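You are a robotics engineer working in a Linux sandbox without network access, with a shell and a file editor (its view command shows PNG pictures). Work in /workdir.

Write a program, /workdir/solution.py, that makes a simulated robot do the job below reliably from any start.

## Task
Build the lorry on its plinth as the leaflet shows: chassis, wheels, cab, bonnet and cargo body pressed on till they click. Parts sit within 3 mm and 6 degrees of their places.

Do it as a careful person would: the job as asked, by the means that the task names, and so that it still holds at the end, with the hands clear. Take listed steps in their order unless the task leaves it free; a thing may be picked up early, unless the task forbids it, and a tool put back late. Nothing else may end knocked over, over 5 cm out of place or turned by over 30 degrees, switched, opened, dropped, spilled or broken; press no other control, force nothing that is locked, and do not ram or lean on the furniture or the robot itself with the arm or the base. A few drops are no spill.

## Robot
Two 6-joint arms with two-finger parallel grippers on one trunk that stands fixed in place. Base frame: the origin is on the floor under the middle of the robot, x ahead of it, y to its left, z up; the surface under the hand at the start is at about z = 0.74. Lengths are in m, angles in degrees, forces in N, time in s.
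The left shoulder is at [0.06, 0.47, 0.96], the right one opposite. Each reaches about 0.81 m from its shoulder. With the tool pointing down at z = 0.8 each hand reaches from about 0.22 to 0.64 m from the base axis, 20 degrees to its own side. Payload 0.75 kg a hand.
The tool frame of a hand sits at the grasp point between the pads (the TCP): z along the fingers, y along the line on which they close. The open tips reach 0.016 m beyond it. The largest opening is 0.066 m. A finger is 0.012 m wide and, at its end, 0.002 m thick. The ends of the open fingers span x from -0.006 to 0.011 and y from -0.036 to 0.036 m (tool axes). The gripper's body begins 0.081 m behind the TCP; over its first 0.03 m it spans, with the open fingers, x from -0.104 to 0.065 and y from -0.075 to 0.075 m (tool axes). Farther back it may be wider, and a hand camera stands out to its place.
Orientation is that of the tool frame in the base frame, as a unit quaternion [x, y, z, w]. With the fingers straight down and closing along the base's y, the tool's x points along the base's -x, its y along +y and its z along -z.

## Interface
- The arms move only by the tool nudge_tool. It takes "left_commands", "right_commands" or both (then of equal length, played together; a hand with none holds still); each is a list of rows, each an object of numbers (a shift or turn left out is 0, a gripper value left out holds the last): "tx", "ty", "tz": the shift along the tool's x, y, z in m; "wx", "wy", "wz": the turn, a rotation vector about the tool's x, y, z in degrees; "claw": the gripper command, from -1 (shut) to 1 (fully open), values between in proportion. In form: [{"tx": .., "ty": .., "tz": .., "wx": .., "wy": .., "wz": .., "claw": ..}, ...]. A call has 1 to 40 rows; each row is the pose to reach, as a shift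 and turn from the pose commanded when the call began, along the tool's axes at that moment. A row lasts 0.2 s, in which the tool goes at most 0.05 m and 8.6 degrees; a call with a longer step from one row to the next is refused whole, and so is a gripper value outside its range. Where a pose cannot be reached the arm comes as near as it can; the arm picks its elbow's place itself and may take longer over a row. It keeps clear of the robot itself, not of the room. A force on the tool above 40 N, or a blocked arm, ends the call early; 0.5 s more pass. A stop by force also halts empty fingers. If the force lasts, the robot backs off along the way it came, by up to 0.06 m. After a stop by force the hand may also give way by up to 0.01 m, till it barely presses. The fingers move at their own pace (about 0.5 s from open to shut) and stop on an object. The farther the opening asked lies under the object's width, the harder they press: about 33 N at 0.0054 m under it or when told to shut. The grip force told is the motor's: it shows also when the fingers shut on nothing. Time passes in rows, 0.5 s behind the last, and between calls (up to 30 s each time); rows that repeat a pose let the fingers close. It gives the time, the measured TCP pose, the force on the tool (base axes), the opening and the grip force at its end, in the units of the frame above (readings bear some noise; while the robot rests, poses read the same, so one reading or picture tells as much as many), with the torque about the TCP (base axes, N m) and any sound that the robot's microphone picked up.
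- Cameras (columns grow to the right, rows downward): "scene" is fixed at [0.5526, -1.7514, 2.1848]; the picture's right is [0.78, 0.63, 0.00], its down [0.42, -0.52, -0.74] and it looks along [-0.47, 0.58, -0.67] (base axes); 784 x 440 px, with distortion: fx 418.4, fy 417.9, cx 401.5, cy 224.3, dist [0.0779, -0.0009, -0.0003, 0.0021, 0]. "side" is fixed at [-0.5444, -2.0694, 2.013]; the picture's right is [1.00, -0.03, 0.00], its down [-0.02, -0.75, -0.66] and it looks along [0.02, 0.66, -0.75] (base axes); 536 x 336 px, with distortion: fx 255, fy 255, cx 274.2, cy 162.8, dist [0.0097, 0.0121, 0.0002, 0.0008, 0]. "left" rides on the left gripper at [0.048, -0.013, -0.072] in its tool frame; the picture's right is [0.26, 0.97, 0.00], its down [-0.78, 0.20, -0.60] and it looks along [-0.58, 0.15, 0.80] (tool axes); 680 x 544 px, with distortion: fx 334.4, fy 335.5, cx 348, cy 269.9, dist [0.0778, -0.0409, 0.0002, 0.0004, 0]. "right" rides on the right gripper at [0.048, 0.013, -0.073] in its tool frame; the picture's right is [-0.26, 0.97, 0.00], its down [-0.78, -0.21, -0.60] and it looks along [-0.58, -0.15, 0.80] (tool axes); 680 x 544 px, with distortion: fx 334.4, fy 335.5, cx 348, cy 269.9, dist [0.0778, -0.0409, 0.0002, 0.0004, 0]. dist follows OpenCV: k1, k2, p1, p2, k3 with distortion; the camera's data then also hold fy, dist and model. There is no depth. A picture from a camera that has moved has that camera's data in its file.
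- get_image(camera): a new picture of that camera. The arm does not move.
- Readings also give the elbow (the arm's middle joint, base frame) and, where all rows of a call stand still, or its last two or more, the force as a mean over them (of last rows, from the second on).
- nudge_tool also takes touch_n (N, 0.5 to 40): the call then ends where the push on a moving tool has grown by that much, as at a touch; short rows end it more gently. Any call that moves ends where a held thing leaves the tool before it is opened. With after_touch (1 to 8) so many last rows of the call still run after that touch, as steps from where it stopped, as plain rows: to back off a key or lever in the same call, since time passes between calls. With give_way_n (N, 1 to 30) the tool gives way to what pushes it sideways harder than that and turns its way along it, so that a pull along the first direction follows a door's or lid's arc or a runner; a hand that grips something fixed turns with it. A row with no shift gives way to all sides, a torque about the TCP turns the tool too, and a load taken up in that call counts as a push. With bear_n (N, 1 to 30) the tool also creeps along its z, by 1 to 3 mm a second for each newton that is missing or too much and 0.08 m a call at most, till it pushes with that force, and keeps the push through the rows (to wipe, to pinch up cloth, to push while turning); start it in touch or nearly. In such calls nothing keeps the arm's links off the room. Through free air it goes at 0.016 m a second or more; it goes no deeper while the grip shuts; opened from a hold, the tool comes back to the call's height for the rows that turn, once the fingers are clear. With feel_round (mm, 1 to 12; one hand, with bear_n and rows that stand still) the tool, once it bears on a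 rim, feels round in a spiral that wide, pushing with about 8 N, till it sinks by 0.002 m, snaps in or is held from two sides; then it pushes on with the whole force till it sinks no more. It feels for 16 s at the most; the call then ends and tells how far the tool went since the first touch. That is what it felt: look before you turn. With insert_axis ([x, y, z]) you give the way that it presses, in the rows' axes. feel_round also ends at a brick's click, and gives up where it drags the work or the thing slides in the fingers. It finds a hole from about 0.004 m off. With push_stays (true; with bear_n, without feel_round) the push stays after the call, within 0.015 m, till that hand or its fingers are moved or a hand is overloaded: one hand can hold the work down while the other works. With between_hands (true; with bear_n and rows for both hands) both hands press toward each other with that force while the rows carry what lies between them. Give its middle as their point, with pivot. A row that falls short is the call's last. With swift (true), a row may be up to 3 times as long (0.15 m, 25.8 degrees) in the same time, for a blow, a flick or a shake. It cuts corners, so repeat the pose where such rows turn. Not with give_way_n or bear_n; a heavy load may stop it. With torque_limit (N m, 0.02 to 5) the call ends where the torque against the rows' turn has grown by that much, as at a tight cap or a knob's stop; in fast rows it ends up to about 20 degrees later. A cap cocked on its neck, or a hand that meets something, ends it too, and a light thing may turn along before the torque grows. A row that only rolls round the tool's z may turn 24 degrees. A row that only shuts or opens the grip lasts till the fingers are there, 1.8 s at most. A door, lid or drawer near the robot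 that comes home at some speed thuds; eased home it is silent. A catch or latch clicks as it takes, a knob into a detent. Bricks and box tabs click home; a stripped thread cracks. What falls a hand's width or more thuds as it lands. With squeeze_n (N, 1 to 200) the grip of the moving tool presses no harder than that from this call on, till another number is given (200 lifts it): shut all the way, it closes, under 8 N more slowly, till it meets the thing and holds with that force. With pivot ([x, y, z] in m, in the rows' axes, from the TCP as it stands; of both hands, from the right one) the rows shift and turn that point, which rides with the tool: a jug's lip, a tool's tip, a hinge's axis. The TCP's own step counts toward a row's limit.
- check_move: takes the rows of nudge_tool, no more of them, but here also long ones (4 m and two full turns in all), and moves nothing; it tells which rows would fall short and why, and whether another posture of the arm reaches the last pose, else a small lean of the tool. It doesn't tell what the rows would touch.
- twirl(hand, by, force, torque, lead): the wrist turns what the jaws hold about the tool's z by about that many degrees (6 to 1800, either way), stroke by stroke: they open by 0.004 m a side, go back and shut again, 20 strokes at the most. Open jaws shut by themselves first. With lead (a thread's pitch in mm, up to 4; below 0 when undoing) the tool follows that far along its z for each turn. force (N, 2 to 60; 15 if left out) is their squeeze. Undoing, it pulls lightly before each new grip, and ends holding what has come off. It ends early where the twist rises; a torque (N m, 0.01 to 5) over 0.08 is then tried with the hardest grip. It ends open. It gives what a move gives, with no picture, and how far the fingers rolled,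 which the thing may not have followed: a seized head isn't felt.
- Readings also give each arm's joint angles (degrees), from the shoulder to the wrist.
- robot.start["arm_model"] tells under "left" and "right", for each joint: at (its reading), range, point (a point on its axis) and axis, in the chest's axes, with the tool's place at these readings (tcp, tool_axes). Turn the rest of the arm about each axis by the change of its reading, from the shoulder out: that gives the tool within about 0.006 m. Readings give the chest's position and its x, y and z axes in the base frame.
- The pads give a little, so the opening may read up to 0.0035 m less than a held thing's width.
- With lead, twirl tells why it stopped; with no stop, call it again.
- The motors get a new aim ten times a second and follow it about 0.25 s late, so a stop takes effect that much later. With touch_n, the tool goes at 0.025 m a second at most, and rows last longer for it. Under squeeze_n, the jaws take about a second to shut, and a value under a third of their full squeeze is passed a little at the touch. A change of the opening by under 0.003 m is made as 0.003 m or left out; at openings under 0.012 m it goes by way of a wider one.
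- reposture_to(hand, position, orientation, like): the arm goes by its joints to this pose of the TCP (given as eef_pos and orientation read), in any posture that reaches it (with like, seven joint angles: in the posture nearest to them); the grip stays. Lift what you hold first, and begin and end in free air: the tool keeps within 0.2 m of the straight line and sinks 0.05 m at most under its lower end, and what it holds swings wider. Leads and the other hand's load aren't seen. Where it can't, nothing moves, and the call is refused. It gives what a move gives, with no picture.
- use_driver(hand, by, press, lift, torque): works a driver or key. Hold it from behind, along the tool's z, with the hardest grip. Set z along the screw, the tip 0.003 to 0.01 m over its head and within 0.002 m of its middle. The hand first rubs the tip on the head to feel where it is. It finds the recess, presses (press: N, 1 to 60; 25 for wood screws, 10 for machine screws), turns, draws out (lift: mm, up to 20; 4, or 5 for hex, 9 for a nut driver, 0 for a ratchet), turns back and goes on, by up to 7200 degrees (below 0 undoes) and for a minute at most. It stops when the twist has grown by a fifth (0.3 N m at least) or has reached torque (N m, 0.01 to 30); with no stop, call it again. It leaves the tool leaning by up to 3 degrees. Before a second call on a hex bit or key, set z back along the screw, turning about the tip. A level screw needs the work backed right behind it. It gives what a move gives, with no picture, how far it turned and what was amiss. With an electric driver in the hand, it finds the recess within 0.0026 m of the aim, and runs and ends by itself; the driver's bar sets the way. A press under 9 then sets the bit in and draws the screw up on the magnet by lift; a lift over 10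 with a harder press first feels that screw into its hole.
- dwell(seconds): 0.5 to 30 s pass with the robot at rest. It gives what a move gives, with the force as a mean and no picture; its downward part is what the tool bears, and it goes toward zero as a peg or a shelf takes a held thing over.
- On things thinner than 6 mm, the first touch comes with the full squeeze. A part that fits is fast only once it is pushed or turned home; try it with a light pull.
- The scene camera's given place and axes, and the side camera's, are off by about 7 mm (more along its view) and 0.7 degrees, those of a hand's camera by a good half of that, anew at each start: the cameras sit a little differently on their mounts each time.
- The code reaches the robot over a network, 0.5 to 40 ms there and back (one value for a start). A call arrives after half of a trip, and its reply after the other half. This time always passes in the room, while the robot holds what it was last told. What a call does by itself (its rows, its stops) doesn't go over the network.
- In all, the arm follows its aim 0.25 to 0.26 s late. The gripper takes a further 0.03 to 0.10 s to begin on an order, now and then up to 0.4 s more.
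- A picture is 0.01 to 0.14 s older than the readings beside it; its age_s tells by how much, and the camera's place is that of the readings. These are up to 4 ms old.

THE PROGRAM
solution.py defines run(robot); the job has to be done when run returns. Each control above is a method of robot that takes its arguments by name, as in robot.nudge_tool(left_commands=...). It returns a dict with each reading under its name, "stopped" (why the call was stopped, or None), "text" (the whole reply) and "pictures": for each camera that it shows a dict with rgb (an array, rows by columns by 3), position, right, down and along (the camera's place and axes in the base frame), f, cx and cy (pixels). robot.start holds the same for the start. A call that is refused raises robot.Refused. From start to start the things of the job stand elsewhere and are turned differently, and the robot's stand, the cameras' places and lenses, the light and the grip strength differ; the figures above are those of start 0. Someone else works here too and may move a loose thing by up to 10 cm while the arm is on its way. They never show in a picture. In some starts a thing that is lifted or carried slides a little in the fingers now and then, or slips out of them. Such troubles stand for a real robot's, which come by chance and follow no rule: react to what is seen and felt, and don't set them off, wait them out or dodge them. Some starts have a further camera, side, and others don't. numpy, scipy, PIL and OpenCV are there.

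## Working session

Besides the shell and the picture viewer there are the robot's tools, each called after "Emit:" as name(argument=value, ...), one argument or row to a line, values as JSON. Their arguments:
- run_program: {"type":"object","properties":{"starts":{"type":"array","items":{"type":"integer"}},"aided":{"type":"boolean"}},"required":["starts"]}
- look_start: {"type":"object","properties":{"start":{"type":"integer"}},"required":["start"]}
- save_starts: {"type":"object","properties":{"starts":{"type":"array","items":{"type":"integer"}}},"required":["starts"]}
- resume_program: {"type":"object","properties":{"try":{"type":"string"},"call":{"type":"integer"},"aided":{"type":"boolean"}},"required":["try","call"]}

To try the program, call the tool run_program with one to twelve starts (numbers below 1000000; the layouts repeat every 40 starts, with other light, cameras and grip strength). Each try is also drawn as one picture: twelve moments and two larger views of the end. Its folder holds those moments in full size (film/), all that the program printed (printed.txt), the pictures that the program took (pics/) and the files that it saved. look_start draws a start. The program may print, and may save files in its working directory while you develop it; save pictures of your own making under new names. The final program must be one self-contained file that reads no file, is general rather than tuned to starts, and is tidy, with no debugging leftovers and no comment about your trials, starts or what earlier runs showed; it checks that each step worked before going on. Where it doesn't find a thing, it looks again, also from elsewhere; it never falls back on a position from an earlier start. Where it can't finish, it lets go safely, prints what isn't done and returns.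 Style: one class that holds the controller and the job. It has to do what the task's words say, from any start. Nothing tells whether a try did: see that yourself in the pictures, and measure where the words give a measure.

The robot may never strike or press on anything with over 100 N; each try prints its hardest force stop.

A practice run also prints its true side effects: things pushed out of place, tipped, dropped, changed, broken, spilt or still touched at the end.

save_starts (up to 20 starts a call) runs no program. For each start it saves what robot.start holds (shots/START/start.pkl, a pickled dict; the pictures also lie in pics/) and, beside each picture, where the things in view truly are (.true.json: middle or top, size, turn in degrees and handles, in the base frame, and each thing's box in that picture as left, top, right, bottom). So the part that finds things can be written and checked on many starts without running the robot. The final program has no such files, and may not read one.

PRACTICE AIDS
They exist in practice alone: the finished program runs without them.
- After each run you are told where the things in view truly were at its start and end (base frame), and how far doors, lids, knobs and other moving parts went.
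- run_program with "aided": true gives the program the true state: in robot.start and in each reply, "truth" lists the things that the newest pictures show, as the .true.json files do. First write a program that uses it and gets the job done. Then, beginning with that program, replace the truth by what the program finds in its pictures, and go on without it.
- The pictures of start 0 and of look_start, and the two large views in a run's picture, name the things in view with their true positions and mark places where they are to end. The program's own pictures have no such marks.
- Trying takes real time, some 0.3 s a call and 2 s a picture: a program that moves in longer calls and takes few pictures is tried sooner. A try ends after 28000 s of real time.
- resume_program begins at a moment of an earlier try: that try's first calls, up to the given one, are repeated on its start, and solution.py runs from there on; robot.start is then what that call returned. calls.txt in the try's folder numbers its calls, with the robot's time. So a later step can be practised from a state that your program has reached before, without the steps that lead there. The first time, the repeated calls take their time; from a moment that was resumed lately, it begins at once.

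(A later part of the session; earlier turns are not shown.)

```bash
cd /workdir && cat src/i_job.py
```

```text
    # ------------------------------------------------------------ pressing and sliding

    def touch(self, arm, T, normal):
        """Brings the shut fingertips to just before a surface, where T would touch it."""
        self.open_to(arm, 0)
        self.travel(arm, self.joints(arm, pose(normal * 0.006 + Z * LIFT) @ T))
        before = self.where(self.plinth)
        self.observe(arm)
        T = self.where(self.plinth) @ inverse(before) @ T
        self.settle(arm, pose(normal * 0.005) @ T, 0.001)
        self.observe(arm)
        self.settle(arm, pose(normal * 0.001) @ T, 0.001)

    def withdraw(self, arm, normal):
        self.relax(arm)
        self.follow(arm, self.line(arm, pose(normal * 0.005) @ self.tool(arm)), 0.3, learn=False)
        self.follow(arm, self.line(arm, pose(Z * LIFT) @ self.tool(arm)), 0.4)

    def poke(self, arms, points, normal, forces):
        """Presses with the fingertips on the handiest of some (point, cost) pairs; returns the arm, still pressing."""
        options = [(cost + extra, T, arm) for arm in arms for point, extra in points
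                   for cost, T in [self.fingertip_pose(arm, point, normal)]]
        cost, T, arm = min(options, key=lambda option: option[0])
        if not np.isfinite(cost):
            raise Setback('no way to press')
        if len(arms) > 1:
            self.park(self.other(arm))
        self.park(arm) if arm.adrift else None
        self.touch(arm, T, normal)
        self.push(arm, -normal, TIP_CORNERS.mean(0), forces)
        return arm

    def brace(self, arm, index):
        """Holds the plinth down opposite a wheel, so that pressing the wheel on does not slide it."""
        wheel = STEPS[index][1][0] / 1000
        points = [(apply(self.plinth.T, (x, -0.058 * np.sign(STEPS[index][1][1]), 0.0117)), 12 * abs(x - wheel))
                  for x in (-0.055, -0.025, 0.005, 0.04)]
        self.poke([arm], points, Z, BRACE_FORCES)

    def riders(self, slab):
        """A slab with all that stands on it."""
        loose = [part for part in self.parts if part.found and part.parent is None]
        return [slab] + [part for part in self.parts if part.parent is slab] + [
            part for part in loose if (np.abs(apply(inverse(slab.T), self.middle(part))[:2]) < slab.form.high[:2]).all()]

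    def slides_freely(self, slab, goal):
        rim = slab.form.points[(slab.form.solid == 0) & (slab.form.points[:, 2] < 0.001) & (slab.form.lottery < 0.2)]
        way = np.array([slab.T @ step(gap(slab.T, goal) * share) for share in np.linspace(0, 1, 6)])
        gaps = clearance([self.platform] + self.items(self.riders(slab)), way, rim + Z * 0.005, 0.0, 0.008)
        return gaps.min() > gaps[0] - 0.003

    def shove(self, slab, goal):
        """Slides the plinth or a mat to a pose, held by its edges between the fingertips of both hands."""
        for arm in self.arms:
            self.park(arm)
        riders, start, half = self.riders(slab), slab.T, slab.form.highs[0]
        normals = [start[:3, 1] * arm.side for arm in self.arms]
        options = [[self.fingertip_pose(arm, apply(start, (x, half[1] * arm.side, half[2] * 0.58)), normal, riders,
                                        goal @ inverse(start)) for arm, normal in zip(self.arms, normals)] + [(x * x / half[1], None)]
                   for x in (0.03, 0, -0.03, -0.06, -0.1, -0.14)]
        holds = min(options, key=lambda option: sum(cost for cost, _ in option))
        if not np.isfinite(sum(cost for cost, _ in holds)):
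            raise Setback('no way to take hold of the ' + slab.kind)
        holds = [inverse(start) @ T for _, T in holds[:2]]
        for arm, hold, normal in zip(self.arms, holds, normals):
            self.touch(arm, slab.T @ hold, normal)
        start, motion = slab.T, gap(slab.T, goal)
        drag = unit(goal[:3, 3] - start[:3, 3]) * half[2] * 450
        way = start @ np.array([step(motion * share) for share in np.linspace(0, 1, int(np.linalg.norm(motion[:3]) / 0.005) + 4)])
        for poses, squeeze, pull in ((way[:1], 0.4, 0), (way[:1], 1, 0), (way[1:], 1, 1), (way[-1:], 0, 0)):
            self.drive([(arm, self.track(arm, self.joints(arm, poses @ hold), 9, drag * pull - normal * SQUEEZE * squeeze)[0])
                        for arm, hold, normal in zip(self.arms, holds, normals)])
        for body in riders:
            if body.parent is None:
                body.T = goal @ inverse(start) @ body.T
                self.doubt(body, (8, 8, 0.1 if body is slab else 1), (0.02, 0.02, 3))
        for arm, normal in zip(self.arms, normals):
            self.withdraw(arm, normal)
        for arm in self.arms:
            self.park(arm)
        self.find_slab(slab, riders)

    def find_slab(self, slab, riders=()):
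        """Finds the plinth or a mat again after it has moved, and takes the loose things on it along."""
        arm = self.left if slab.T[1, 3] > 0 else self.right
        arm = self.other(arm) if self.other(arm).held else arm
        start, loose = slab.T, [body for body in riders[1:] if body.parent is None]
        for body in loose:
            body.hidden = True
        for k, (along, turned) in enumerate(SPOT_VIEWS[:2]):
            self.face(arm, slab.T[:3, 3], np.array(along) * [1, arm.side, 1], 0.36, turned)
            if k == 0:
                self.doubt(slab, (15, 15, 0.1), (0.02, 0.02, 5))
            self.observe(arm, WIDEST_FIT if k == 0 else WIDE_FIT)
        for body in loose:
            body.T, body.hidden = slab.T @ inverse(start) @ body.T, False
            self.doubt(body, (2, 2, 1), (1, 1, 3))
        self.park(arm)

    # ------------------------------------------------------------ handling parts

    def goal(self, index):
        """A part's place on the plinth, reckoned from the part that carries it."""
        nominal = [pose(np.array(place) / 1000, turn(X, angle)) for _, place, angle, _ in STEPS]
        carrier = 15 if index > 15 else CARRIERS.get(STEPS[index][0], 0)
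        return self.parts[carrier].T @ inverse(nominal[carrier]) @ nominal[index] if index else nominal[0]

    def misfit(self, index):
        """How far a part is from its place: sideways, in height and in degrees."""
        body = self.parts[index]
        goal, middle = self.plinth.T @ self.goal(index), pose(centre(body.form))
        errors = np.array([gap(goal @ twin @ middle, self.where(body) @ middle) for twin in body.form.grasps.twins])
        errors[:, 5] *= body.kind not in ROUND
        error = errors[np.linalg.norm(errors[:, 3:], axis=1).argmin()]
        return np.linalg.norm(error[:2]), error[2], np.degrees(np.linalg.norm(error[3:]))

    def widest(self, arm, body, T, width, play):
        """The widest opening, up to some play, with which the fingers clear all but a part on their way to T."""
        q = self.joints(arm, T @ pose(np.outer([0, 0.012, 0.025, HOVER], -Z)))
        for share in (1, 0.7, 0.5, 0.35, 0.2):
            opening = opening_for(width, play * share)
            if self.room(arm, q, opening, self.obstacles([body] * (share < 0.6))).min() > 0.002 * share:
                break
        return opening

    def pick(self, body, grasp, lift):
        arm, body.T = grasp.arm, body.T @ grasp.start

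        def target(back):
            return self.where(body) @ grasp.tool @ pose(-Z * back)

        self.open_to(arm, self.widest(arm, body, target(0), grasp.width, 0.012))
        self.travel(arm, self.joints(arm, target(HOVER)))
        self.doubt(body, (3, 3, 1), (2, 2, 4))
        for back, schedule in ((0.02, WIDE_FIT), (0, FINE_FIT), (0, FINE_FIT)):
            expected = self.middle(body)
            self.observe(arm, schedule)
            if body.score < 0.3 or np.linalg.norm(self.middle(body) - expected) > 0.012:
                body.found = body.sure = False
                raise Setback('the ' + body.kind + ' is not where it was')
            self.settle(arm, target(back), 0.0015)
        self.open_to(arm, 0)
        if abs(arm.width - grasp.width + 0.0012) > min(0.004, 0.55 * grasp.width):
            body.sure = False
            self.open_to(arm, opening_for(grasp.width, 0.004))
            raise Setback('the fingers missed the ' + body.kind)
        self.attach(body, arm)
        arm.grip = grasp.width
        body.T = inverse(grasp.tool @ inverse(step(gap(inverse(body.T), grasp.tool) * [1, 0, 1, 0, 1, 0])))
        self.follow(arm, self.line(arm, pose(lift) @ self.tool(arm)), 0.4)

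    def holding(self, arm):
        return arm.width > max(arm.grip - 0.006, 0.3 * arm.grip)

    def inspect(self, arm):
        """Looks how the part sits in the hand now."""
        for schedule in (WIDE_FIT, WIDEST_FIT):
            self.doubt(arm.held, (3, 0.4, 3), (1.5, 6, 1.5))
            self.observe(arm, schedule)
            if arm.held.score > 0.4:
                break
        if not self.holding(arm):
            raise Setback('the ' + arm.held.kind + ' has slipped out')

    def let_go(self, arm, parent):
        body = arm.held
        opening = self.widest(arm, body, self.tool(arm), arm.grip, 0.006)
        self.attach(body, parent)
        self.open_to(arm, opening)
        self.follow(arm, self.line(arm, self.tool(arm) @ pose(-Z * HOVER)), 0.4)
        self.doubt(body, 1.5, 2)
        self.observe(arm)

    def lower(self, arm, goal, up, depth, slack):
        """Lowers the held part by a depth into the pose that goal() gives, feeling for the way where it catches."""
        body = arm.held

        def target(level):
            return pose(up * level) @ goal() @ inverse(body.T)

        def height():
            return (self.middle(body) - apply(goal(), centre(body.form))) @ up

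        self.travel(arm, self.joints(arm, target(depth + 0.015)))
        for _ in range(3):
            self.inspect(arm)
            q = self.joints(arm, np.array([target(level) for level in (0, depth / 2, depth + 0.0025)]))
            if joint_room(q).min() < -3 or self.room(arm, q, arm.width, self.obstacles([body])).min() < -0.001:
                raise Setback('the ' + body.kind + ' sits badly in the fingers')
            for _ in range(2):
                self.settle(arm, target(depth + 0.0025), 0.0005)
                self.observe(arm)
            self.note('before', gap(goal(), self.where(body)))
            level, feels = depth + 0.0025, 2 * (depth > 0)
            while level > slack:
                level = max(level - 0.0065, slack - 0.001)
                self.follow(arm, self.line(arm, target(level)), 0.12, learn=False)
                if height() > max(level, slack) + 0.0025:
                    self.note('caught', gap(goal(), self.where(body)))
                    if not feels:
                        break
                    axis = (-up @ self.tool(arm)[:3, :3]).round(4).tolist()
                    self.play([(arm, [arm.command] * 2)], bear_n=6, insert_axis=axis, feel_round=3)
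                    self.note('felt', gap(goal(), self.where(body)))
                    level, feels = height(), feels - 1
            if depth and 0.0008 < height() - slack < 0.003:
                self.push(arm, -up, apply(body.T, centre(body.form)), (4, 7))
                self.relax(arm)
            self.shake(body, (1, 0.2, 1), (1, 2, 1))
            self.observe(arm)
            self.note('down', gap(goal(), self.where(body)))
            if height() < slack + 0.002:
                return
            self.follow(arm, self.line(arm, pose(up * (depth + 0.008 - height())) @ self.tool(arm)), 0.2, learn=False)
        raise Setback('the ' + body.kind + ' does not go down')

    def set_down(self, arm, stop):
        body = arm.held
        self.lower(arm, lambda: stop, Z, 0.0, 0.0)
        self.let_go(arm, None)
        body.sure = body.score > 0.4

    def set_aside(self, arm):
        """Puts the held part on the table in whatever way its present grasp allows."""
        body = arm.held
        stops = (self.stops(body)[:, None] @ body.form.grasps.twins).reshape(-1, 4, 4)
        tools = stops @ inverse(body.T)
        costs = self.awkwardness(arm, tools, Z * LIFT) - stops[:, 2, 2]
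        for k in np.argsort(costs)[:min(np.isfinite(costs).sum(), 60)]:
            q = self.joints(arm, tools[k] @ pose(np.outer([0, 0.02, HOVER], -Z)))
            if self.room(arm, q, opening_for(arm.grip, 0.002), self.obstacles([body])).min() > 0.001:
                return self.set_down(arm, stops[k])
        raise Setback('no place to put the ' + body.kind)

    # ------------------------------------------------------------ the job

    def press_home(self, index, holder=None):
        """Presses a part on till it clicks: in the grip of the arm that holds it, or else with a fingertip."""
        body, up = self.parts[index], (self.plinth.T @ self.goal(index))[:3, 2]
        arms, helper = self.arms, None
        if body.kind == 'wheel':
            arms = [holder or (self.left if up[1] > 0 else self.right)]
            helper = self.other(arms[0])
            self.brace(helper, index)
        if holder:
            self.push(holder, -up, body.T[:3, 3], CLICK_FORCES[:-2])
            body.clicked = self.clicked
            self.relax(holder)
            self.shake(body, (2, 0.2, 2), (1, 2, 1))
            self.shake(self.plinth, (1, 1, 0), (0, 0, 0.5))
            self.observe(holder)
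            self.let_go(holder, self.plinth)
        if not body.clicked:
            point = apply(self.where(body), np.array(CLICKS[index]) / 1000)
            arm = self.poke(arms, [(point, 0)], up, CLICK_FORCES)
            body.clicked = self.clicked
            self.withdraw(arm, up)
            self.shake(body, 1, 1)
            self.shake(self.plinth, (1, 1, 0), (0, 0, 0.5))
            self.observe(arm)
        if helper:
            self.withdraw(helper, Z)
            self.park(helper)

    def insert(self, index, grasp):
        arm, body = grasp.arm, self.parts[index]
        up = (self.plinth.T @ self.goal(index))[:3, 2]
        slack = 0.0 if index not in CLICKS else 0.003 if body.kind == 'wheel' else 0.002
        self.lower(arm, lambda: self.plinth.T @ self.goal(index) @ grasp.end, up, STEPS[index][3] / 1000, slack)
        if index in CLICKS and np.linalg.norm(apply(inverse(body.T), PINCH_POINT)[:2]) < 0.012:
            self.press_home(index, arm)
        else:
            self.let_go(arm, self.plinth)

    def seated(self, index, slack=0.0):
        aside, height, angle = self.misfit(index)
        return self.parts[index].score > 0.3 and aside < 0.0022 and abs(height) < 0.002 + slack and angle < 4.5

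    def confirm(self, index):
        """Checks a part that was let go at its place, from more sides if it looks wrong, and gets its click."""
        body = self.parts[index]
        slack = 0.003 * (index in CLICKS and not body.clicked)
        if not self.seated(index, slack):
            self.doubt(body, 3, 5)
            self.look_round(self.middle(body), 0.2)
        if slack and self.seated(index, slack):
            self.press_home(index)
            slack = 0.0 if body.clicked else -0.001
        self.note(f'result {np.round(self.misfit(index), 4)} score {body.score:.2f} click {body.clicked}')
        if not self.seated(index, slack):
            body.found = body.sure = body.score > 0.35
            raise Setback('the ' + body.kind + ' is not seated')
        body.T, body.fitted = self.goal(index), True
        self.doubt(body, 0.4, (0.3, 0.3, 0.6))

    def end_ratings(self, index):
        goal = self.plinth.T @ self.goal(index)
        return self.both_ratings(self.parts[index], goal, goal[:3, 2] * (STEPS[index][3] / 1000 + 0.015), DROP_PLAY)

    def better_station(self, index, starts, ends):
        """Where to slide the plinth if a part's place is awkward to reach; None if it had best stay."""
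        body, here = self.parts[index], self.plinth.T

        def cost(ratings):
            alone = min((rating.costs + body.form.grasps.costs).min() for rating in ratings)
            return alone if alone < AWKWARD else min(self.best_grasp(body, starts, ratings).cost - 2, alone + 2)

        best = cost(ends) - 1, None
        if best[0] < AWKWARD - 1:
            return None
        x = max(self.table[1][0, 3] - (0.14 if self.parts[8].fitted else 0.08), 0.35)
        for aside, yaw in [(aside, yaw) for aside in (0, -0.02, 0.02) for yaw in (0, -8, 8)]:
            station = pose((x, (self.mats[0].T[1, 3] + self.mats[1].T[1, 3]) / 2 + aside, TABLE), turn(Z, yaw))
            if self.slides_freely(self.plinth, station):
                self.plinth.T = station
                option = cost(self.end_ratings(index)) + 20 * abs(aside) + 0.04 * abs(yaw), station
                self.plinth.T, best = here, option if option[0] < best[0] else best
        return best[1]

    def draw_mat(self, parts):
        """Draws the right mat nearer if one of these parts lies on it out of reach."""
        mat = self.mats[1]

        def reach(body, shift):
            grasps = body.form.grasps
            tools = pose(shift) @ body.T @ grasps.twins @ grasps.tools[:, None]
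            return min((self.awkwardness(arm, tools, Z * LIFT).min(1) + grasps.costs).min() for arm in self.arms)

        parts = [body for body in self.riders(mat)[1:] if any(body is part for part in parts)]
        for shift in np.outer([0, 0.04, 0.06, 0.08], -X):
            parts = [body for body in parts if reach(body, shift) > AWKWARD - 1]
            if not parts:
                break
        goal = pose(shift) @ mat.T
        if shift.any() and goal[0, 3] > mat.home[0, 3] - 0.1 and self.slides_freely(mat, goal):
            self.shove(mat, goal)

    def fit(self, index):
        """One go at a step: it ends with the part fitted, or lying better for the next go."""
        body = self.parts[index]
        if not body.sure:
            self.locate(body)
        lift = Z * LIFT
        if self.misfit(index)[0] < 0.008:
            lift = (self.plinth.T @ self.goal(index))[:3, 2] * (STEPS[index][3] / 1000 + 0.015)
        starts, ends = self.both_ratings(body, self.where(body), lift, PICK_PLAY), self.end_ratings(index)
        station = self.better_station(index, starts, ends)
        if station is not None:
            self.note('station', gap(self.plinth.T, station))
            return self.shove(self.plinth, station)
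        grasp = self.plan(body, starts, ends)
        self.note(f'plan {grasp.arm.name} {grasp.cost:.1f} regrasp {grasp.stop is not None}', gap(np.eye(4), grasp.tool))
        if not np.isfinite(grasp.cost):
            body.sure = False
            self.draw_mat([body])
            raise Setback('no way to grasp the ' + body.kind)
        for arm in self.arms:
            if arm is not grasp.arm or arm.adrift:
                self.park(arm)
        alike = np.linalg.norm(body.form.grasps.tools - grasp.tool, axis=(1, 2)) < 0.45
        body.shunned, body.clicked = body.shunned + 0.7 * alike, False
        self.pick(body, grasp, lift)
        if grasp.stop is not None:
            return self.set_down(grasp.arm, grasp.stop @ grasp.end)
        self.insert(index, grasp)
        self.confirm(index)

    def recover(self):
        """After a setback: frees the hands, puts down what they hold and takes them out of the way."""
        for arm in self.arms:
            if arm.held and not self.holding(arm):
                arm.held.found = arm.held.sure = False
                self.attach(arm.held, None)
            if np.abs(arm.q - PARK).max() > 4:
                self.relax(arm)
                self.back_off(arm)
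        for arm in sorted(self.arms, key=lambda arm: bool(arm.held)):
            self.park(arm)
            if arm.held:
                self.set_aside(arm)
                self.park(arm)

    def persist(self, action, done, goes):
        """Repeats an action, recovering from its setbacks, until it is done or the goes are used up."""
        trouble = None
        for _ in range(goes):
            if done():
                break
            try:
                if trouble:
                    self.recover()
                trouble = None
                action()
            except (Setback, ValueError, self.robot.Refused) as setback:
                trouble = setback
                self.setback(setback)
        return done()

    def at_home(self, slab):
        error = gap(slab.home, slab.T)
        return np.linalg.norm(error[:3]) < 0.025 and abs(error[5]) < np.radians(12)

    def build(self):
        self.find_parts(self.survey())
        slabs = [self.plinth, self.mats[1]]
        for slab in slabs:
            slab.home = slab.T
        self.draw_mat(self.parts)
        for index, body in enumerate(self.parts):
            self.tag = f'{index} {body.kind}'
            if not self.persist(lambda: self.fit(index), lambda: body.fitted, 6):
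                print('Not done: step', index, body.kind)
                break
        self.tag = 'end'
        for slab in slabs:
            self.persist(lambda: self.shove(slab, slab.home), lambda: self.at_home(slab), 3)
        for arm in self.arms:
            self.park(arm)
```

```bash
cd /workdir; for s in 9 20; do ls runs/013_start$s; cat runs/013_start$s/printed.txt | tail -5; tail -3 runs/013_start$s/log.txt; done; for s in 5; do grep -v '^  ' runs/013_start$s/log.txt | grep -v 'survey: judge' | cut -c1-170; done
```

```text
calls.txt
film
film.png
log.txt
pics
printed.txt
solution.py
views.pkl
   82 survey: judge wheel found True sure True at [ 383.8 -315.   774.7] up [ 0. 10. -0.] | 1119(c922 s0.59 n676) 
   82 survey: judge windscreen found True sure True at [ 551.7 -204.8  766.9] up [-0. -0. 10.] | 1285(c962 s0.68 n782) 
   82 survey: judge tailgate found True sure True at [ 509.5 -204.9  760.9] up [-0. -0. 10.] | 964(c703 s0.68 n631) 
calls.txt
film
film.png
log.txt
pics
printed.txt
solution.py
views.pkl
   85 survey: judge windscreen found True sure True at [ 702.2 -244.3  766.9] up [ 0. -0. 10.] | 1419(c1060 s0.68 n869) 
   85 survey: judge tailgate found True sure True at [ 660.  -244.8  761. ] up [ 0. -0. 10.] | 881(c631 s0.68 n610) 
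   85 survey: judge chassis found True sure True at [553.3 223.8 763.8] up [ 0.  0. 10.] | 10660(c9660 s0.59 n2738) 6287(c8047 s0.40 n2772) 4779(c8364 s0.32 n2697) 3277(c7003 s0.27 n2630) 
```

```bash
cd /workdir && cat > dev/lg.sh <<'EOF'
#!/bin/sh
# lg.sh run start : notes only
grep -v '^  #\|^  look' runs/$1_start$2/log.txt | grep -v 'survey: judge' | sed 's/  */ /g' | cut -c1-${3:-150}
EOF
chmod +x dev/lg.sh; dev/lg.sh 013 5; cat runs/013_start9/calls.txt | tail -3; free -m
```

```text
 85 0 chassis: plan left 0.3 regrasp False [-0.4 0. 30. ] [ 0. 180. 0.]
 118 0 chassis: before [-1.1 0.9 9.9] [ 0.1 -0. -0. ]
 127 0 chassis: down [0.2 0.5 2.1] [ 0.2 -0.4 -0.1]
 138 0 chassis: result [0. 0. 0.6] score 0.70 click True 
 138 1 wheel: plan left 1.0 regrasp False [12. -0. 3.6] [-127.3 -0. 127.3]
 174 1 wheel: before [-0.3 -0. 16. ] [-0.2 -0. 0.2]
 180 1 wheel: down [-0.4 0.8 3.5] [-0. 0.4 -0.2]
 221 1 wheel: result [0. 0. 0.2] score 0.57 click True 
 221 2 wheel: plan left 0.4 regrasp False [-11.4 0. 5.1] [ 0. 97.5 0. ]
 254 2 wheel: before [-0.4 0.6 16.8] [ 0.2 -0.2 0. ]
 260 2 wheel: down [-0.5 -0.4 3.3] [ 0. -0.1 -0.1]
 305 2 wheel: result [0. 0. 0.1] score 0.64 click True 
 305 3 wheel: plan right 1.3 regrasp False [-8.6 0. 9.1] [ 0. 120. 0.]
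 348 3 wheel: before [-0.1 -0.2 15.7] [-0.1 -0.1 0.2]
 353 3 wheel: down [1.5 0. 3.4] [ 0.1 -0.2 0.3]
 393 3 wheel: result [0. 0. 0.1] score 0.53 click True 
 393 4 wheel: plan right 1.5 regrasp False [12.5 0. 1.3] [ -0. -112.5 -0. ]
 434 4 wheel: before [-0.7 0.8 16.6] [-0.1 0.1 -0. ]
 439 4 wheel: down [-0.6 0. 3.7] [ 0.2 0.4 -0.1]
 516 4 wheel: result [0. 0. 0.2] score 0.55 click True 
 516 5 radiator: plan left 0.3 regrasp False [-0. 5.1 41.4] [ 123.4 -123.4 8.1]
 553 5 radiator: before [ 0.2 0.4 10.2] [-0.1 -0.1 0.1]
 558 5 radiator: down [-1.1 -0.1 -0.3] [0.1 0.2 0. ]
 562 5 radiator: result [0. 0. 2.7] score 0.59 click False 
 562 6 engine: plan left 1.1 regrasp False [-5.1 -0. 26.4] [179.6 0. 11.8]
 599 6 engine: before [ 0. -0.3 10.8] [-0.1 -0. -0.1]
 603 6 engine: down [ 0.6 -0.1 0. ] [-0.1 -0.2 -0.1]
 608 6 engine: result [0. 0. 1.4] score 0.63 click False 
 608 7 cab: plan left 0.2 regrasp False [ 0. -3.6 47. ] [127.3 127.3 0. ]
 641 7 cab: before [ 0.3 0.3 10.5] [-0. 0.1 0. ]
 647 7 cab: down [ 1.2 -0.4 1.5] [-0.2 -0.1 0.3]
 659 7 cab: result [0. 0. 0.4] score 0.65 click True 
 659 8 bonnet: plan left 0.3 regrasp False [ 9.1 0. 46.4] [ -0. -172.5 -0. ]
 691 8 bonnet: before [ 0. -0.2 52.3] [-0.1 0.1 -0. ]
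 697 8 bonnet: caught [ 4.2 0.1 37.6] [-0.4 -0.7 0.1]
 712 8 bonnet: felt [ 6.5 0.1 32.2] [-1.1 -0.2 -0.2]
 714 8 bonnet: caught [ 7.3 0.1 31.3] [-0.6 -0.9 -0.1]
 727 8 bonnet: felt [ 5.3 -3.1 20.6] [-1.8 -1.7 0.1]
 730 8 bonnet: caught [ 4.8 -2.1 22.2] [-0.9 -0.9 0.1]
 730 8 bonnet: down [ 4.8 -2.1 22.1] [-0.9 -0.9 0.1]
 752 8 bonnet: before [ 0.5 -1. 54.5] [-0.3 -0.2 -0.1]
 757 8 bonnet: caught [ 1.4 -0.4 44.3] [-0.3 -0.5 -0.1]
 766 8 bonnet: felt [0.6 0.7 1.1] [1.3 1. 0.3]
 766 8 bonnet: down [1.1 0.7 1.3] [ 1.3 -0.1 0.4]
 779 8 bonnet: result [0. 0. 0.7] score 0.68 click True 
 779 9 steering: plan left 1.4 regrasp False [ 0.4 0. 48. ] [ 0. 165. 0.]
 837 9 steering: before [ 0.5 0. 11.6] [-0.1 -0.2 -0.3]
 842 9 steering: caught [0.2 1.2 2.5] [ 0.2 -0.2 0.1]
 856 9 steering: felt [ 4.4 0.2 -2.2] [ 0.5 -0.6 0.4]
 856 9 steering: down [ 4.6 0.2 -2.1] [ 0.6 -0.3 0.4]
 881 9 steering: result [ 0. -0. 0.5] score 0.33 click False 
 881 10 seat: plan left 5.2 regrasp False [-5.5 -0. 44.9] [166.3 0. 68.9]
 931 10 seat: before [ 0.1 -0.1 10.9] [-0.2 0.1 -0. ]
 937 10 seat: down [ 0.5 0.1 -0.3] [ 0. -0.6 0.1]
 942 10 seat: result [0. 0. 1.1] score 0.45 click False 
 942 11 seat: plan left 4.9 regrasp False [-5.5 -0. 44.9] [166.3 0. 68.9]
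 965 11 seat: SETBACK Setback('the seat sits badly in the fingers') 
 at persist><lambda>>fit>insert>lower
 980 11 seat: SETBACK Setback('no place to put the seat') 
 at persist>recover>set_aside
 980 11 seat: SETBACK Setback('no place to put the seat') 
 at persist>recover>set_aside
 980 11 seat: SETBACK Setback('no place to put the seat') 
 at persist>recover>set_aside
 980 11 seat: SETBACK Setback('no place to put the seat') 
 at persist>recover>set_aside
 980 11 seat: SETBACK Setback('no place to put the seat') 
 at persist>recover>set_aside
28 77.8 s nudge_tool
29 77.8 s get_image
30 82.5 s nudge_tool
               total        used        free      shared  buff/cache   available
Mem:            3984         340        3525          13         346        3644
Swap:              0           0           0
```

```bash
cd /workdir && for s in 3 6 13 27; do echo == $s; dev/lg.sh 013 $s 130; done
```

```text
== 3
 93 0 chassis: plan left 0.3 regrasp False [-9.1 -0. 29.4] [179.6 0. 11.8]
 160 0 chassis: before [-0.3 -0.6 10.8] [-0.1 0.2 -0.3]
 163 0 chassis: caught [ 1.3 -1.2 9.7] [-0.2 -0.4 -0. ]
 179 0 chassis: felt [1.9 7. 9.1] [-1.1 1.1 -0.1]
 181 0 chassis: caught [3.7 4. 8.9] [-1.1 0.9 -0.1]
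 198 0 chassis: felt [2.9 2.6 7.2] [-1.8 0.9 2.7]
 201 0 chassis: caught [2.6 2.6 7.1] [-2. 1.3 2.9]
 201 0 chassis: down [3. 2.4 8.9] [-2.3 -0.2 2.8]
 218 0 chassis: before [3.5 9. 9.8] [0.1 0.7 1.6]
 220 0 chassis: caught [4.9 5.2 9.2] [-0.7 0.2 1.2]
 237 0 chassis: felt [2.1 3.2 3.6] [-0.8 0.9 5.6]
 244 0 chassis: down [ 1.7 -0.2 4. ] [ 0.7 -1.3 -1.6]
 259 0 chassis: before [ 2.4 -4.2 16.6] [-0.5 -0.6 -0.1]
 262 0 chassis: caught [ 0.9 -2.4 10.8] [-0.5 -0.3 -0.1]
 273 0 chassis: felt [-4.6 -8.9 8.2] [-1.5 -1.3 -1.1]
 276 0 chassis: caught [ -2.8 -11.8 7.6] [-2.2 -1.1 -0.7]
 293 0 chassis: felt [ -1.5 -11.6 5.4] [-1.6 -1.3 -3.9]
 296 0 chassis: down [ -1.5 -13.6 -0.5] [-2. -0.8 -5.9]
 298 0 chassis: SETBACK Setback('stopped in row 3 (left hand): the held thing left the tool; the commanded pose is now the measure
 at persist><lambda>>fit>insert>press_home>push>exert>drive
 328 0 chassis: judge chassis found False sure False at [ 94.9 109.7 763.5] up [-0. -5. -8.] | -35(c-106 s0.25 n659) -87(c-212 s0.
 361 0 chassis: judge chassis found True sure False at [372.1 517.2 755.8] up [ 0. -0. 10.] | 2703(c3338 s0.42 n866) 1720(c2874 s0
 378 0 chassis: SETBACK Setback('stopped in row 7 (left hand): the arm was blocked (hand on something outside); the commanded pose
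 at persist><lambda>>fit>locate>look_round>face>travel>follow>drive
 393 0 chassis: SETBACK Setback('stopped in row 7 (left hand): the arm was blocked (hand on something outside); the commanded pose
 at persist><lambda>>fit>locate>look_round>face>travel>follow>drive
 407 0 chassis: SETBACK Setback('stopped in row 7 (left hand): the arm was blocked (hand on something outside); the commanded pose
 at persist><lambda>>fit>locate>look_round>face>travel>follow>drive
 423 0 chassis: SETBACK Setback('stopped in row 7 (left hand): the arm was blocked (hand on something outside); the commanded pose
 at persist><lambda>>fit>locate>look_round>face>travel>follow>drive
 438 0 chassis: SETBACK Setback('stopped in row 7 (left hand): the arm was blocked; the commanded pose is now the measured one') 
 at persist><lambda>>fit>locate>look_round>face>travel>follow>drive
== 6
 84 survey: shove right mat [-40. -0.5 -0. ] [0. 0. 0.]
 163 survey: shoved [-0.7 -0.3 0. ] [ 0. -0. -0.3]
 163 0 chassis: plan left 0.5 regrasp False [-2. 0. 30.4] [ 0. 172.5 0. ]
 198 0 chassis: before [-0.2 0. 11.3] [-0.1 0.1 0.1]
 202 0 chassis: down [-0.6 -0.1 2. ] [-0.2 -0.1 0.1]
 215 0 chassis: result [0. 0. 0.4] score 0.72 click True 
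 215 1 wheel: plan left 0.7 regrasp False [ 9.7 -0. 7.9] [-149.7 -0. 100. ]
 246 1 wheel: before [-0.2 -0.1 16.2] [-0.1 -0.3 0.3]
 251 1 wheel: caught [-1.4 -0. 6. ] [0.4 0.3 0.3]
 254 1 wheel: felt [-1.8 -2.9 -4.9] [0.4 0.7 0.3]
 254 1 wheel: down [-1.6 -3. -5. ] [0.4 0.5 0.4]
 317 1 wheel: result [ 0. -0. 2.] score 0.53 click True 
 317 1 wheel: SETBACK Setback('the wheel is not seated') 
 at persist><lambda>>fit>confirm
 332 1 wheel: plan left 0.7 regrasp False [-10.7 0. 6.6] [ 0. 105. 0.]
 372 1 wheel: before [ 1.8 1.5 16. ] [ 0.1 -0.1 0.5]
 374 1 wheel: caught [ 1.9 -0.1 12.9] [ 0.2 -0.7 0.4]
 377 1 wheel: felt [2.2 1.8 8.2] [-0.7 -0.6 0.5]
 379 1 wheel: down [ 0.8 -0.1 2.5] [-0.9 0.4 -0.2]
 526 1 wheel: result [0. 0. 1.5] score 0.53 click True 
 526 2 wheel: plan left 0.6 regrasp False [11.4 -0. 5.1] [-135.3 -0. 118.7]
 567 2 wheel: before [-1.9 -1.9 16.8] [0.1 0.2 0.2]
 569 2 wheel: caught [-2.5 0.4 14. ] [0.4 0.4 0.3]
 576 2 wheel: felt [0.2 5.7 7.6] [ 0.8 0.8 -0.6]
 578 2 wheel: caught [-0. 5.4 7.4] [ 0.4 0.2 -0.4]
 581 2 wheel: felt [16.3 15.1 -3.8] [ 0.7 -0.2 -1.4]
 581 2 wheel: down [15.9 14.9 -3.5] [ 0.7 -0.1 -1.4]
 688 2 wheel: result [ 0. -0. 6.5] score 0.19 click False 
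 688 2 wheel: SETBACK Setback('the wheel is not seated') 
 at persist><lambda>>fit>confirm
 733 2 wheel: judge wheel found True sure False at [595.4 138.2 759.5] up [ -0. 1. -10.] | 1088(c991 s0.52 n812) 430(c717 s0.32 n5
 761 2 wheel: judge wheel found True sure True at [596.4 138.9 759.2] up [ -3. -0. -10.] | 1609(c1957 s0.42 n1270) 448(c1029 s0.26
 761 2 wheel: plan left inf regrasp False [ 3.6 0. 12. ] [ 0. 180. 0.]
 761 2 wheel: SETBACK Setback('no way to grasp the wheel') 
 at persist><lambda>>fit
 818 2 wheel: judge wheel found True sure True at [596.3 138.7 759.4] up [-3. -0. -9.] | 1428(c1730 s0.42 n1259) 601(c1059 s0.31 n
 818 2 wheel: plan left inf regrasp False [ 3.6 0. 12. ] [ 0. 180. 0.]
 818 2 wheel: SETBACK Setback('no way to grasp the wheel') 
 at persist><lambda>>fit
 862 2 wheel: judge wheel found True sure True at [596.4 138.7 759.3] up [ -3. -0. -10.] | 1552(c1831 s0.43 n1275) 597(c1099 s0.30
 862 2 wheel: plan left inf regrasp False [ 3.6 0. 12. ] [ 0. 180. 0.]
 862 2 wheel: SETBACK Setback('no way to grasp the wheel') 
 at persist><lambda>>fit
 909 2 wheel: judge wheel found True sure True at [595.6 138. 758.7] up [ -0. 0. -10.] | 1664(c1812 s0.46 n1254) 503(c992 s0.29 n1
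 909 2 wheel: plan left 57.2 regrasp True [ 6.6 -0. -10.7] [-23.5 -0. 178.5]
 958 2 wheel: before [-0.2 -0.3 -2.7] [ 0. 0.1 -0. ]
 960 2 wheel: down [-0.8 -0. 0.2] [ 0.4 0. -0. ]
 964 2 wheel: plan left 6.5 regrasp True [ 5.9 0. -11. ] [ 0. -45. 0.]
 983 2 wheel: SETBACK Setback('the wheel is not where it was') 
 at persist><lambda>>fit>pick
 983 end: shove right mat [40.2 1.9 0.1] [0. 0. 0.3]
 1067 end: shoved [1. 0.4 0. ] [ 0. -0. 0.1]
== 13
 81 0 chassis: plan left 0.7 regrasp False [-3.6 0. 30.5] [ 0. 165. 0.]
 115 0 chassis: before [ 0.7 -0.5 12.6] [-0. 0. 0.1]
 118 0 chassis: down [0.5 0.5 2.1] [ 0.4 -0.1 0.1]
 131 0 chassis: result [0. 0. 0.8] score 0.70 click True 
 131 1 wheel: plan left 0.7 regrasp False [-11.4 0. 5.1] [ 0. 97.5 0. ]
 169 1 wheel: before [ 0.8 0.6 16.6] [-0.1 -0.1 -0.1]
 174 1 wheel: down [0.1 0. 3.4] [-0.1 -0. -0.2]
 223 1 wheel: result [0. 0. 0.6] score 0.61 click True 
 223 2 wheel: plan left 0.8 regrasp False [10.7 -0. 6.6] [-142.8 -0. 109.6]
 256 2 wheel: before [-0.1 0.4 15.8] [-0. -0. -0.]
 258 2 wheel: caught [-1.9 0.5 14.9] [0.4 0.5 0.3]
 267 2 wheel: felt [1.8 8.1 8.9] [ 0.7 0.5 -0.8]
 270 2 wheel: caught [1.8 6.6 8.8] [ 0.4 0.2 -0.3]
 272 2 wheel: felt [15.2 15.5 -0. ] [ 0.3 0. -1.5]
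 272 2 wheel: down [15.1 15.3 -0.2] [ 0.4 1.4 -1.4]
 369 2 wheel: result [ 0. -0. 1.1] score 0.14 click False 
 369 2 wheel: SETBACK Setback('the wheel is not seated') 
 at persist><lambda>>fit>confirm
 406 2 wheel: judge wheel found True sure False at [525.9 130.6 754.1] up [ -2. -0. -10.] | 1125(c1309 s0.44 n710) 507(c1009 s0.28
 426 2 wheel: judge wheel found True sure True at [526.4 131.8 748.8] up [ -0. 0. -10.] | 3306(c3708 s0.47 n1195) 512(c325 s0.46 n
 426 2 wheel: plan left 6.8 regrasp True [ -5.9 -0. -11. ] [ 68.9 0. 166.3]
 456 2 wheel: SETBACK Setback('the wheel is not where it was') 
 at persist><lambda>>fit>pick
 497 2 wheel: judge wheel found True sure False at [526.2 131.7 751.6] up [ 1. 1. -10.] | 1034(c1186 s0.44 n725) 260(c693 s0.24 n5
 519 2 wheel: judge wheel found True sure True at [526.3 131.7 748.9] up [ -0. 0. -10.] | 3482(c3796 s0.48 n1209) 506(c330 s0.46 n
 519 2 wheel: plan left 6.8 regrasp True [ 5.9 0. -11. ] [ 0. -45. 0.]
 554 2 wheel: SETBACK Setback('the wheel is not where it was') 
 at persist><lambda>>fit>pick
 596 2 wheel: judge wheel found True sure False at [526.1 131.4 751.4] up [ -1. -0. -10.] | 1030(c1179 s0.44 n709) 395(c854 s0.27 
 616 2 wheel: judge wheel found True sure True at [526.2 132. 748.8] up [ 0. -0. -10.] | 3352(c3747 s0.47 n1216) 511(c338 s0.46 n1
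 616 2 wheel: plan left 10.1 regrasp True [ 4.4 0. -11.7] [ 0. -37.5 0. ]
 646 2 wheel: SETBACK Setback('the wheel is not where it was') 
 at persist><lambda>>fit>pick
 689 2 wheel: judge wheel found True sure False at [526.3 131.7 749.8] up [ 0. 0. -10.] | 1117(c1190 s0.47 n712) 321(c757 s0.25 n5
 713 2 wheel: judge wheel found True sure True at [526.2 132.1 748.8] up [ 0. -0. -10.] | 3318(c3791 s0.46 n1214) 484(c324 s0.45 n
 713 2 wheel: plan left 7.6 regrasp True [ -5.9 -0. -11. ] [ 68.9 0. 166.3]
 749 2 wheel: SETBACK Setback('the wheel is not where it was') 
 at persist><lambda>>fit>pick
 791 2 wheel: judge wheel found True sure False at [526. 131.7 751.3] up [ -1. -0. -10.] | 1019(c1182 s0.44 n715) 412(c849 s0.28 n
 812 2 wheel: judge wheel found True sure True at [526.3 132. 748.8] up [ 0. -0. -10.] | 3409(c3770 s0.48 n1220) 497(c325 s0.46 n1
 812 2 wheel: plan left 7.9 regrasp True [-9.1 0. -8.6] [ 0. 30. 0.]
 851 2 wheel: SETBACK Setback('the wheel sits badly in the fingers') 
 at persist><lambda>>fit>set_down>lower
== 27
 85 0 chassis: plan left 0.8 regrasp False [-10.6 -0. 28.7] [178.5 0. 23.5]
 93 0 chassis: SETBACK Setback('the chassis is not where it was') 
 at persist><lambda>>fit>pick
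 137 0 chassis: judge chassis found True sure False at [434.4 238.5 763.9] up [ 0. 0. 10.] | 8966(c8193 s0.62 n1854) 6497(c7200 s0
 174 0 chassis: judge chassis found True sure True at [434.3 238.5 763.8] up [ 0. 0. 10.] | 8600(c7829 s0.62 n1911) 5953(c6849 s0.
 174 0 chassis: plan left 0.9 regrasp False [-3.6 0. 30.5] [ 0. 165. 0.]
 216 0 chassis: before [-0.4 -0.8 11.9] [-0.2 -0.1 0.1]
 220 0 chassis: down [-0. -0. 2.1] [ 0.3 -0.3 -0. ]
 232 0 chassis: result [0. 0. 0.5] score 0.68 click True 
 232 1 wheel: plan left 0.8 regrasp False [-12.5 -0. -0.4] [142.8 0. 109.6]
 268 1 wheel: before [ 0.4 0.2 16.2] [ 0.1 -0.1 -0.1]
 270 1 wheel: caught [ 0.3 -0.7 12.2] [ 0.1 -0.4 0.4]
 289 1 wheel: felt [ 1.6 5.2 -15.9] [-1. -1.1 0.2]
 289 1 wheel: down [ 1.5 5.1 -15.7] [-1.1 0.6 0.1]
 357 1 wheel: result [ 0. -0. 4.5] score 0.56 click True 
 357 1 wheel: SETBACK Setback('the wheel is not seated') 
 at persist><lambda>>fit>confirm
 372 1 wheel: plan left 2.5 regrasp False [-9.7 0. 9.9] [ 0. 112.5 0. ]
 410 1 wheel: before [-0.4 -0.5 15.7] [-0.2 0. -0.3]
 415 1 wheel: down [ 0.2 -0.6 3.5] [ 0.5 -3.4 -0.3]
 507 1 wheel: result [ 0. -0. 10.7] score 0.20 click False 
 507 1 wheel: SETBACK Setback('the wheel is not seated') 
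 at persist><lambda>>fit>confirm
 539 1 wheel: judge wheel found True sure False at [339.1 108.9 748.9] up [ 0. 0. -10.] | 1413(c1393 s0.51 n735) 251(c102 s0.49 n8
 564 1 wheel: judge wheel found True sure True at [338.9 108.7 748.6] up [ -0. 0. -10.] | 2787(c2961 s0.49 n1086) 747(c1667 s0.26 
 564 1 wheel: plan right 58.7 regrasp True [ -6.6 0. -10.7] [ 0. 15. 0.]
 633 1 wheel: before [ 1.5 0.4 -2.8] [-0.1 0.2 0.3]
 635 1 wheel: down [-1.9 -1.5 -1. ] [-0. -0.3 0. ]
 639 1 wheel: plan right 8.1 regrasp True [ -5.9 -0. -11. ] [ 68.9 0. 166.3]
 689 1 wheel: before [-1.2 -1.8 0.2] [ 0.3 0. -0.5]
 692 1 wheel: down [-0.5 -0.5 0.6] [ 0.2 0.1 -0.1]
 696 1 wheel: plan left 0.4 regrasp False [11.4 -0. 5.1] [-135.3 -0. 118.7]
 740 1 wheel: before [ 0.9 0.2 15.9] [ 0.1 -0.1 -0.2]
 745 1 wheel: down [ 0.5 -0.2 1.4] [-0.2 -0.1 0. ]
 841 1 wheel: result [ 0. -0. 6.4] score 0.15 click False 
 841 1 wheel: SETBACK Setback('the wheel is not seated') 
 at persist><lambda>>fit>confirm
 872 1 wheel: judge wheel found True sure False at [353.8 45.7 776.5] up [9. 4. 2.] | 133(c112 s0.42 n406) 57(c13 s0.42 n393) 45(c
 894 1 wheel: judge wheel found True sure True at [351.9 45.8 774.4] up [9. 5. 1.] | 218(c259 s0.37 n597) 91(c196 s0.28 n632) 87(c
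 894 1 wheel: plan left inf regrasp False [ 3.6 0. 12. ] [ 0. 180. 0.]
 894 1 wheel: SETBACK Setback('no way to grasp the wheel') 
 at persist><lambda>>fit
```

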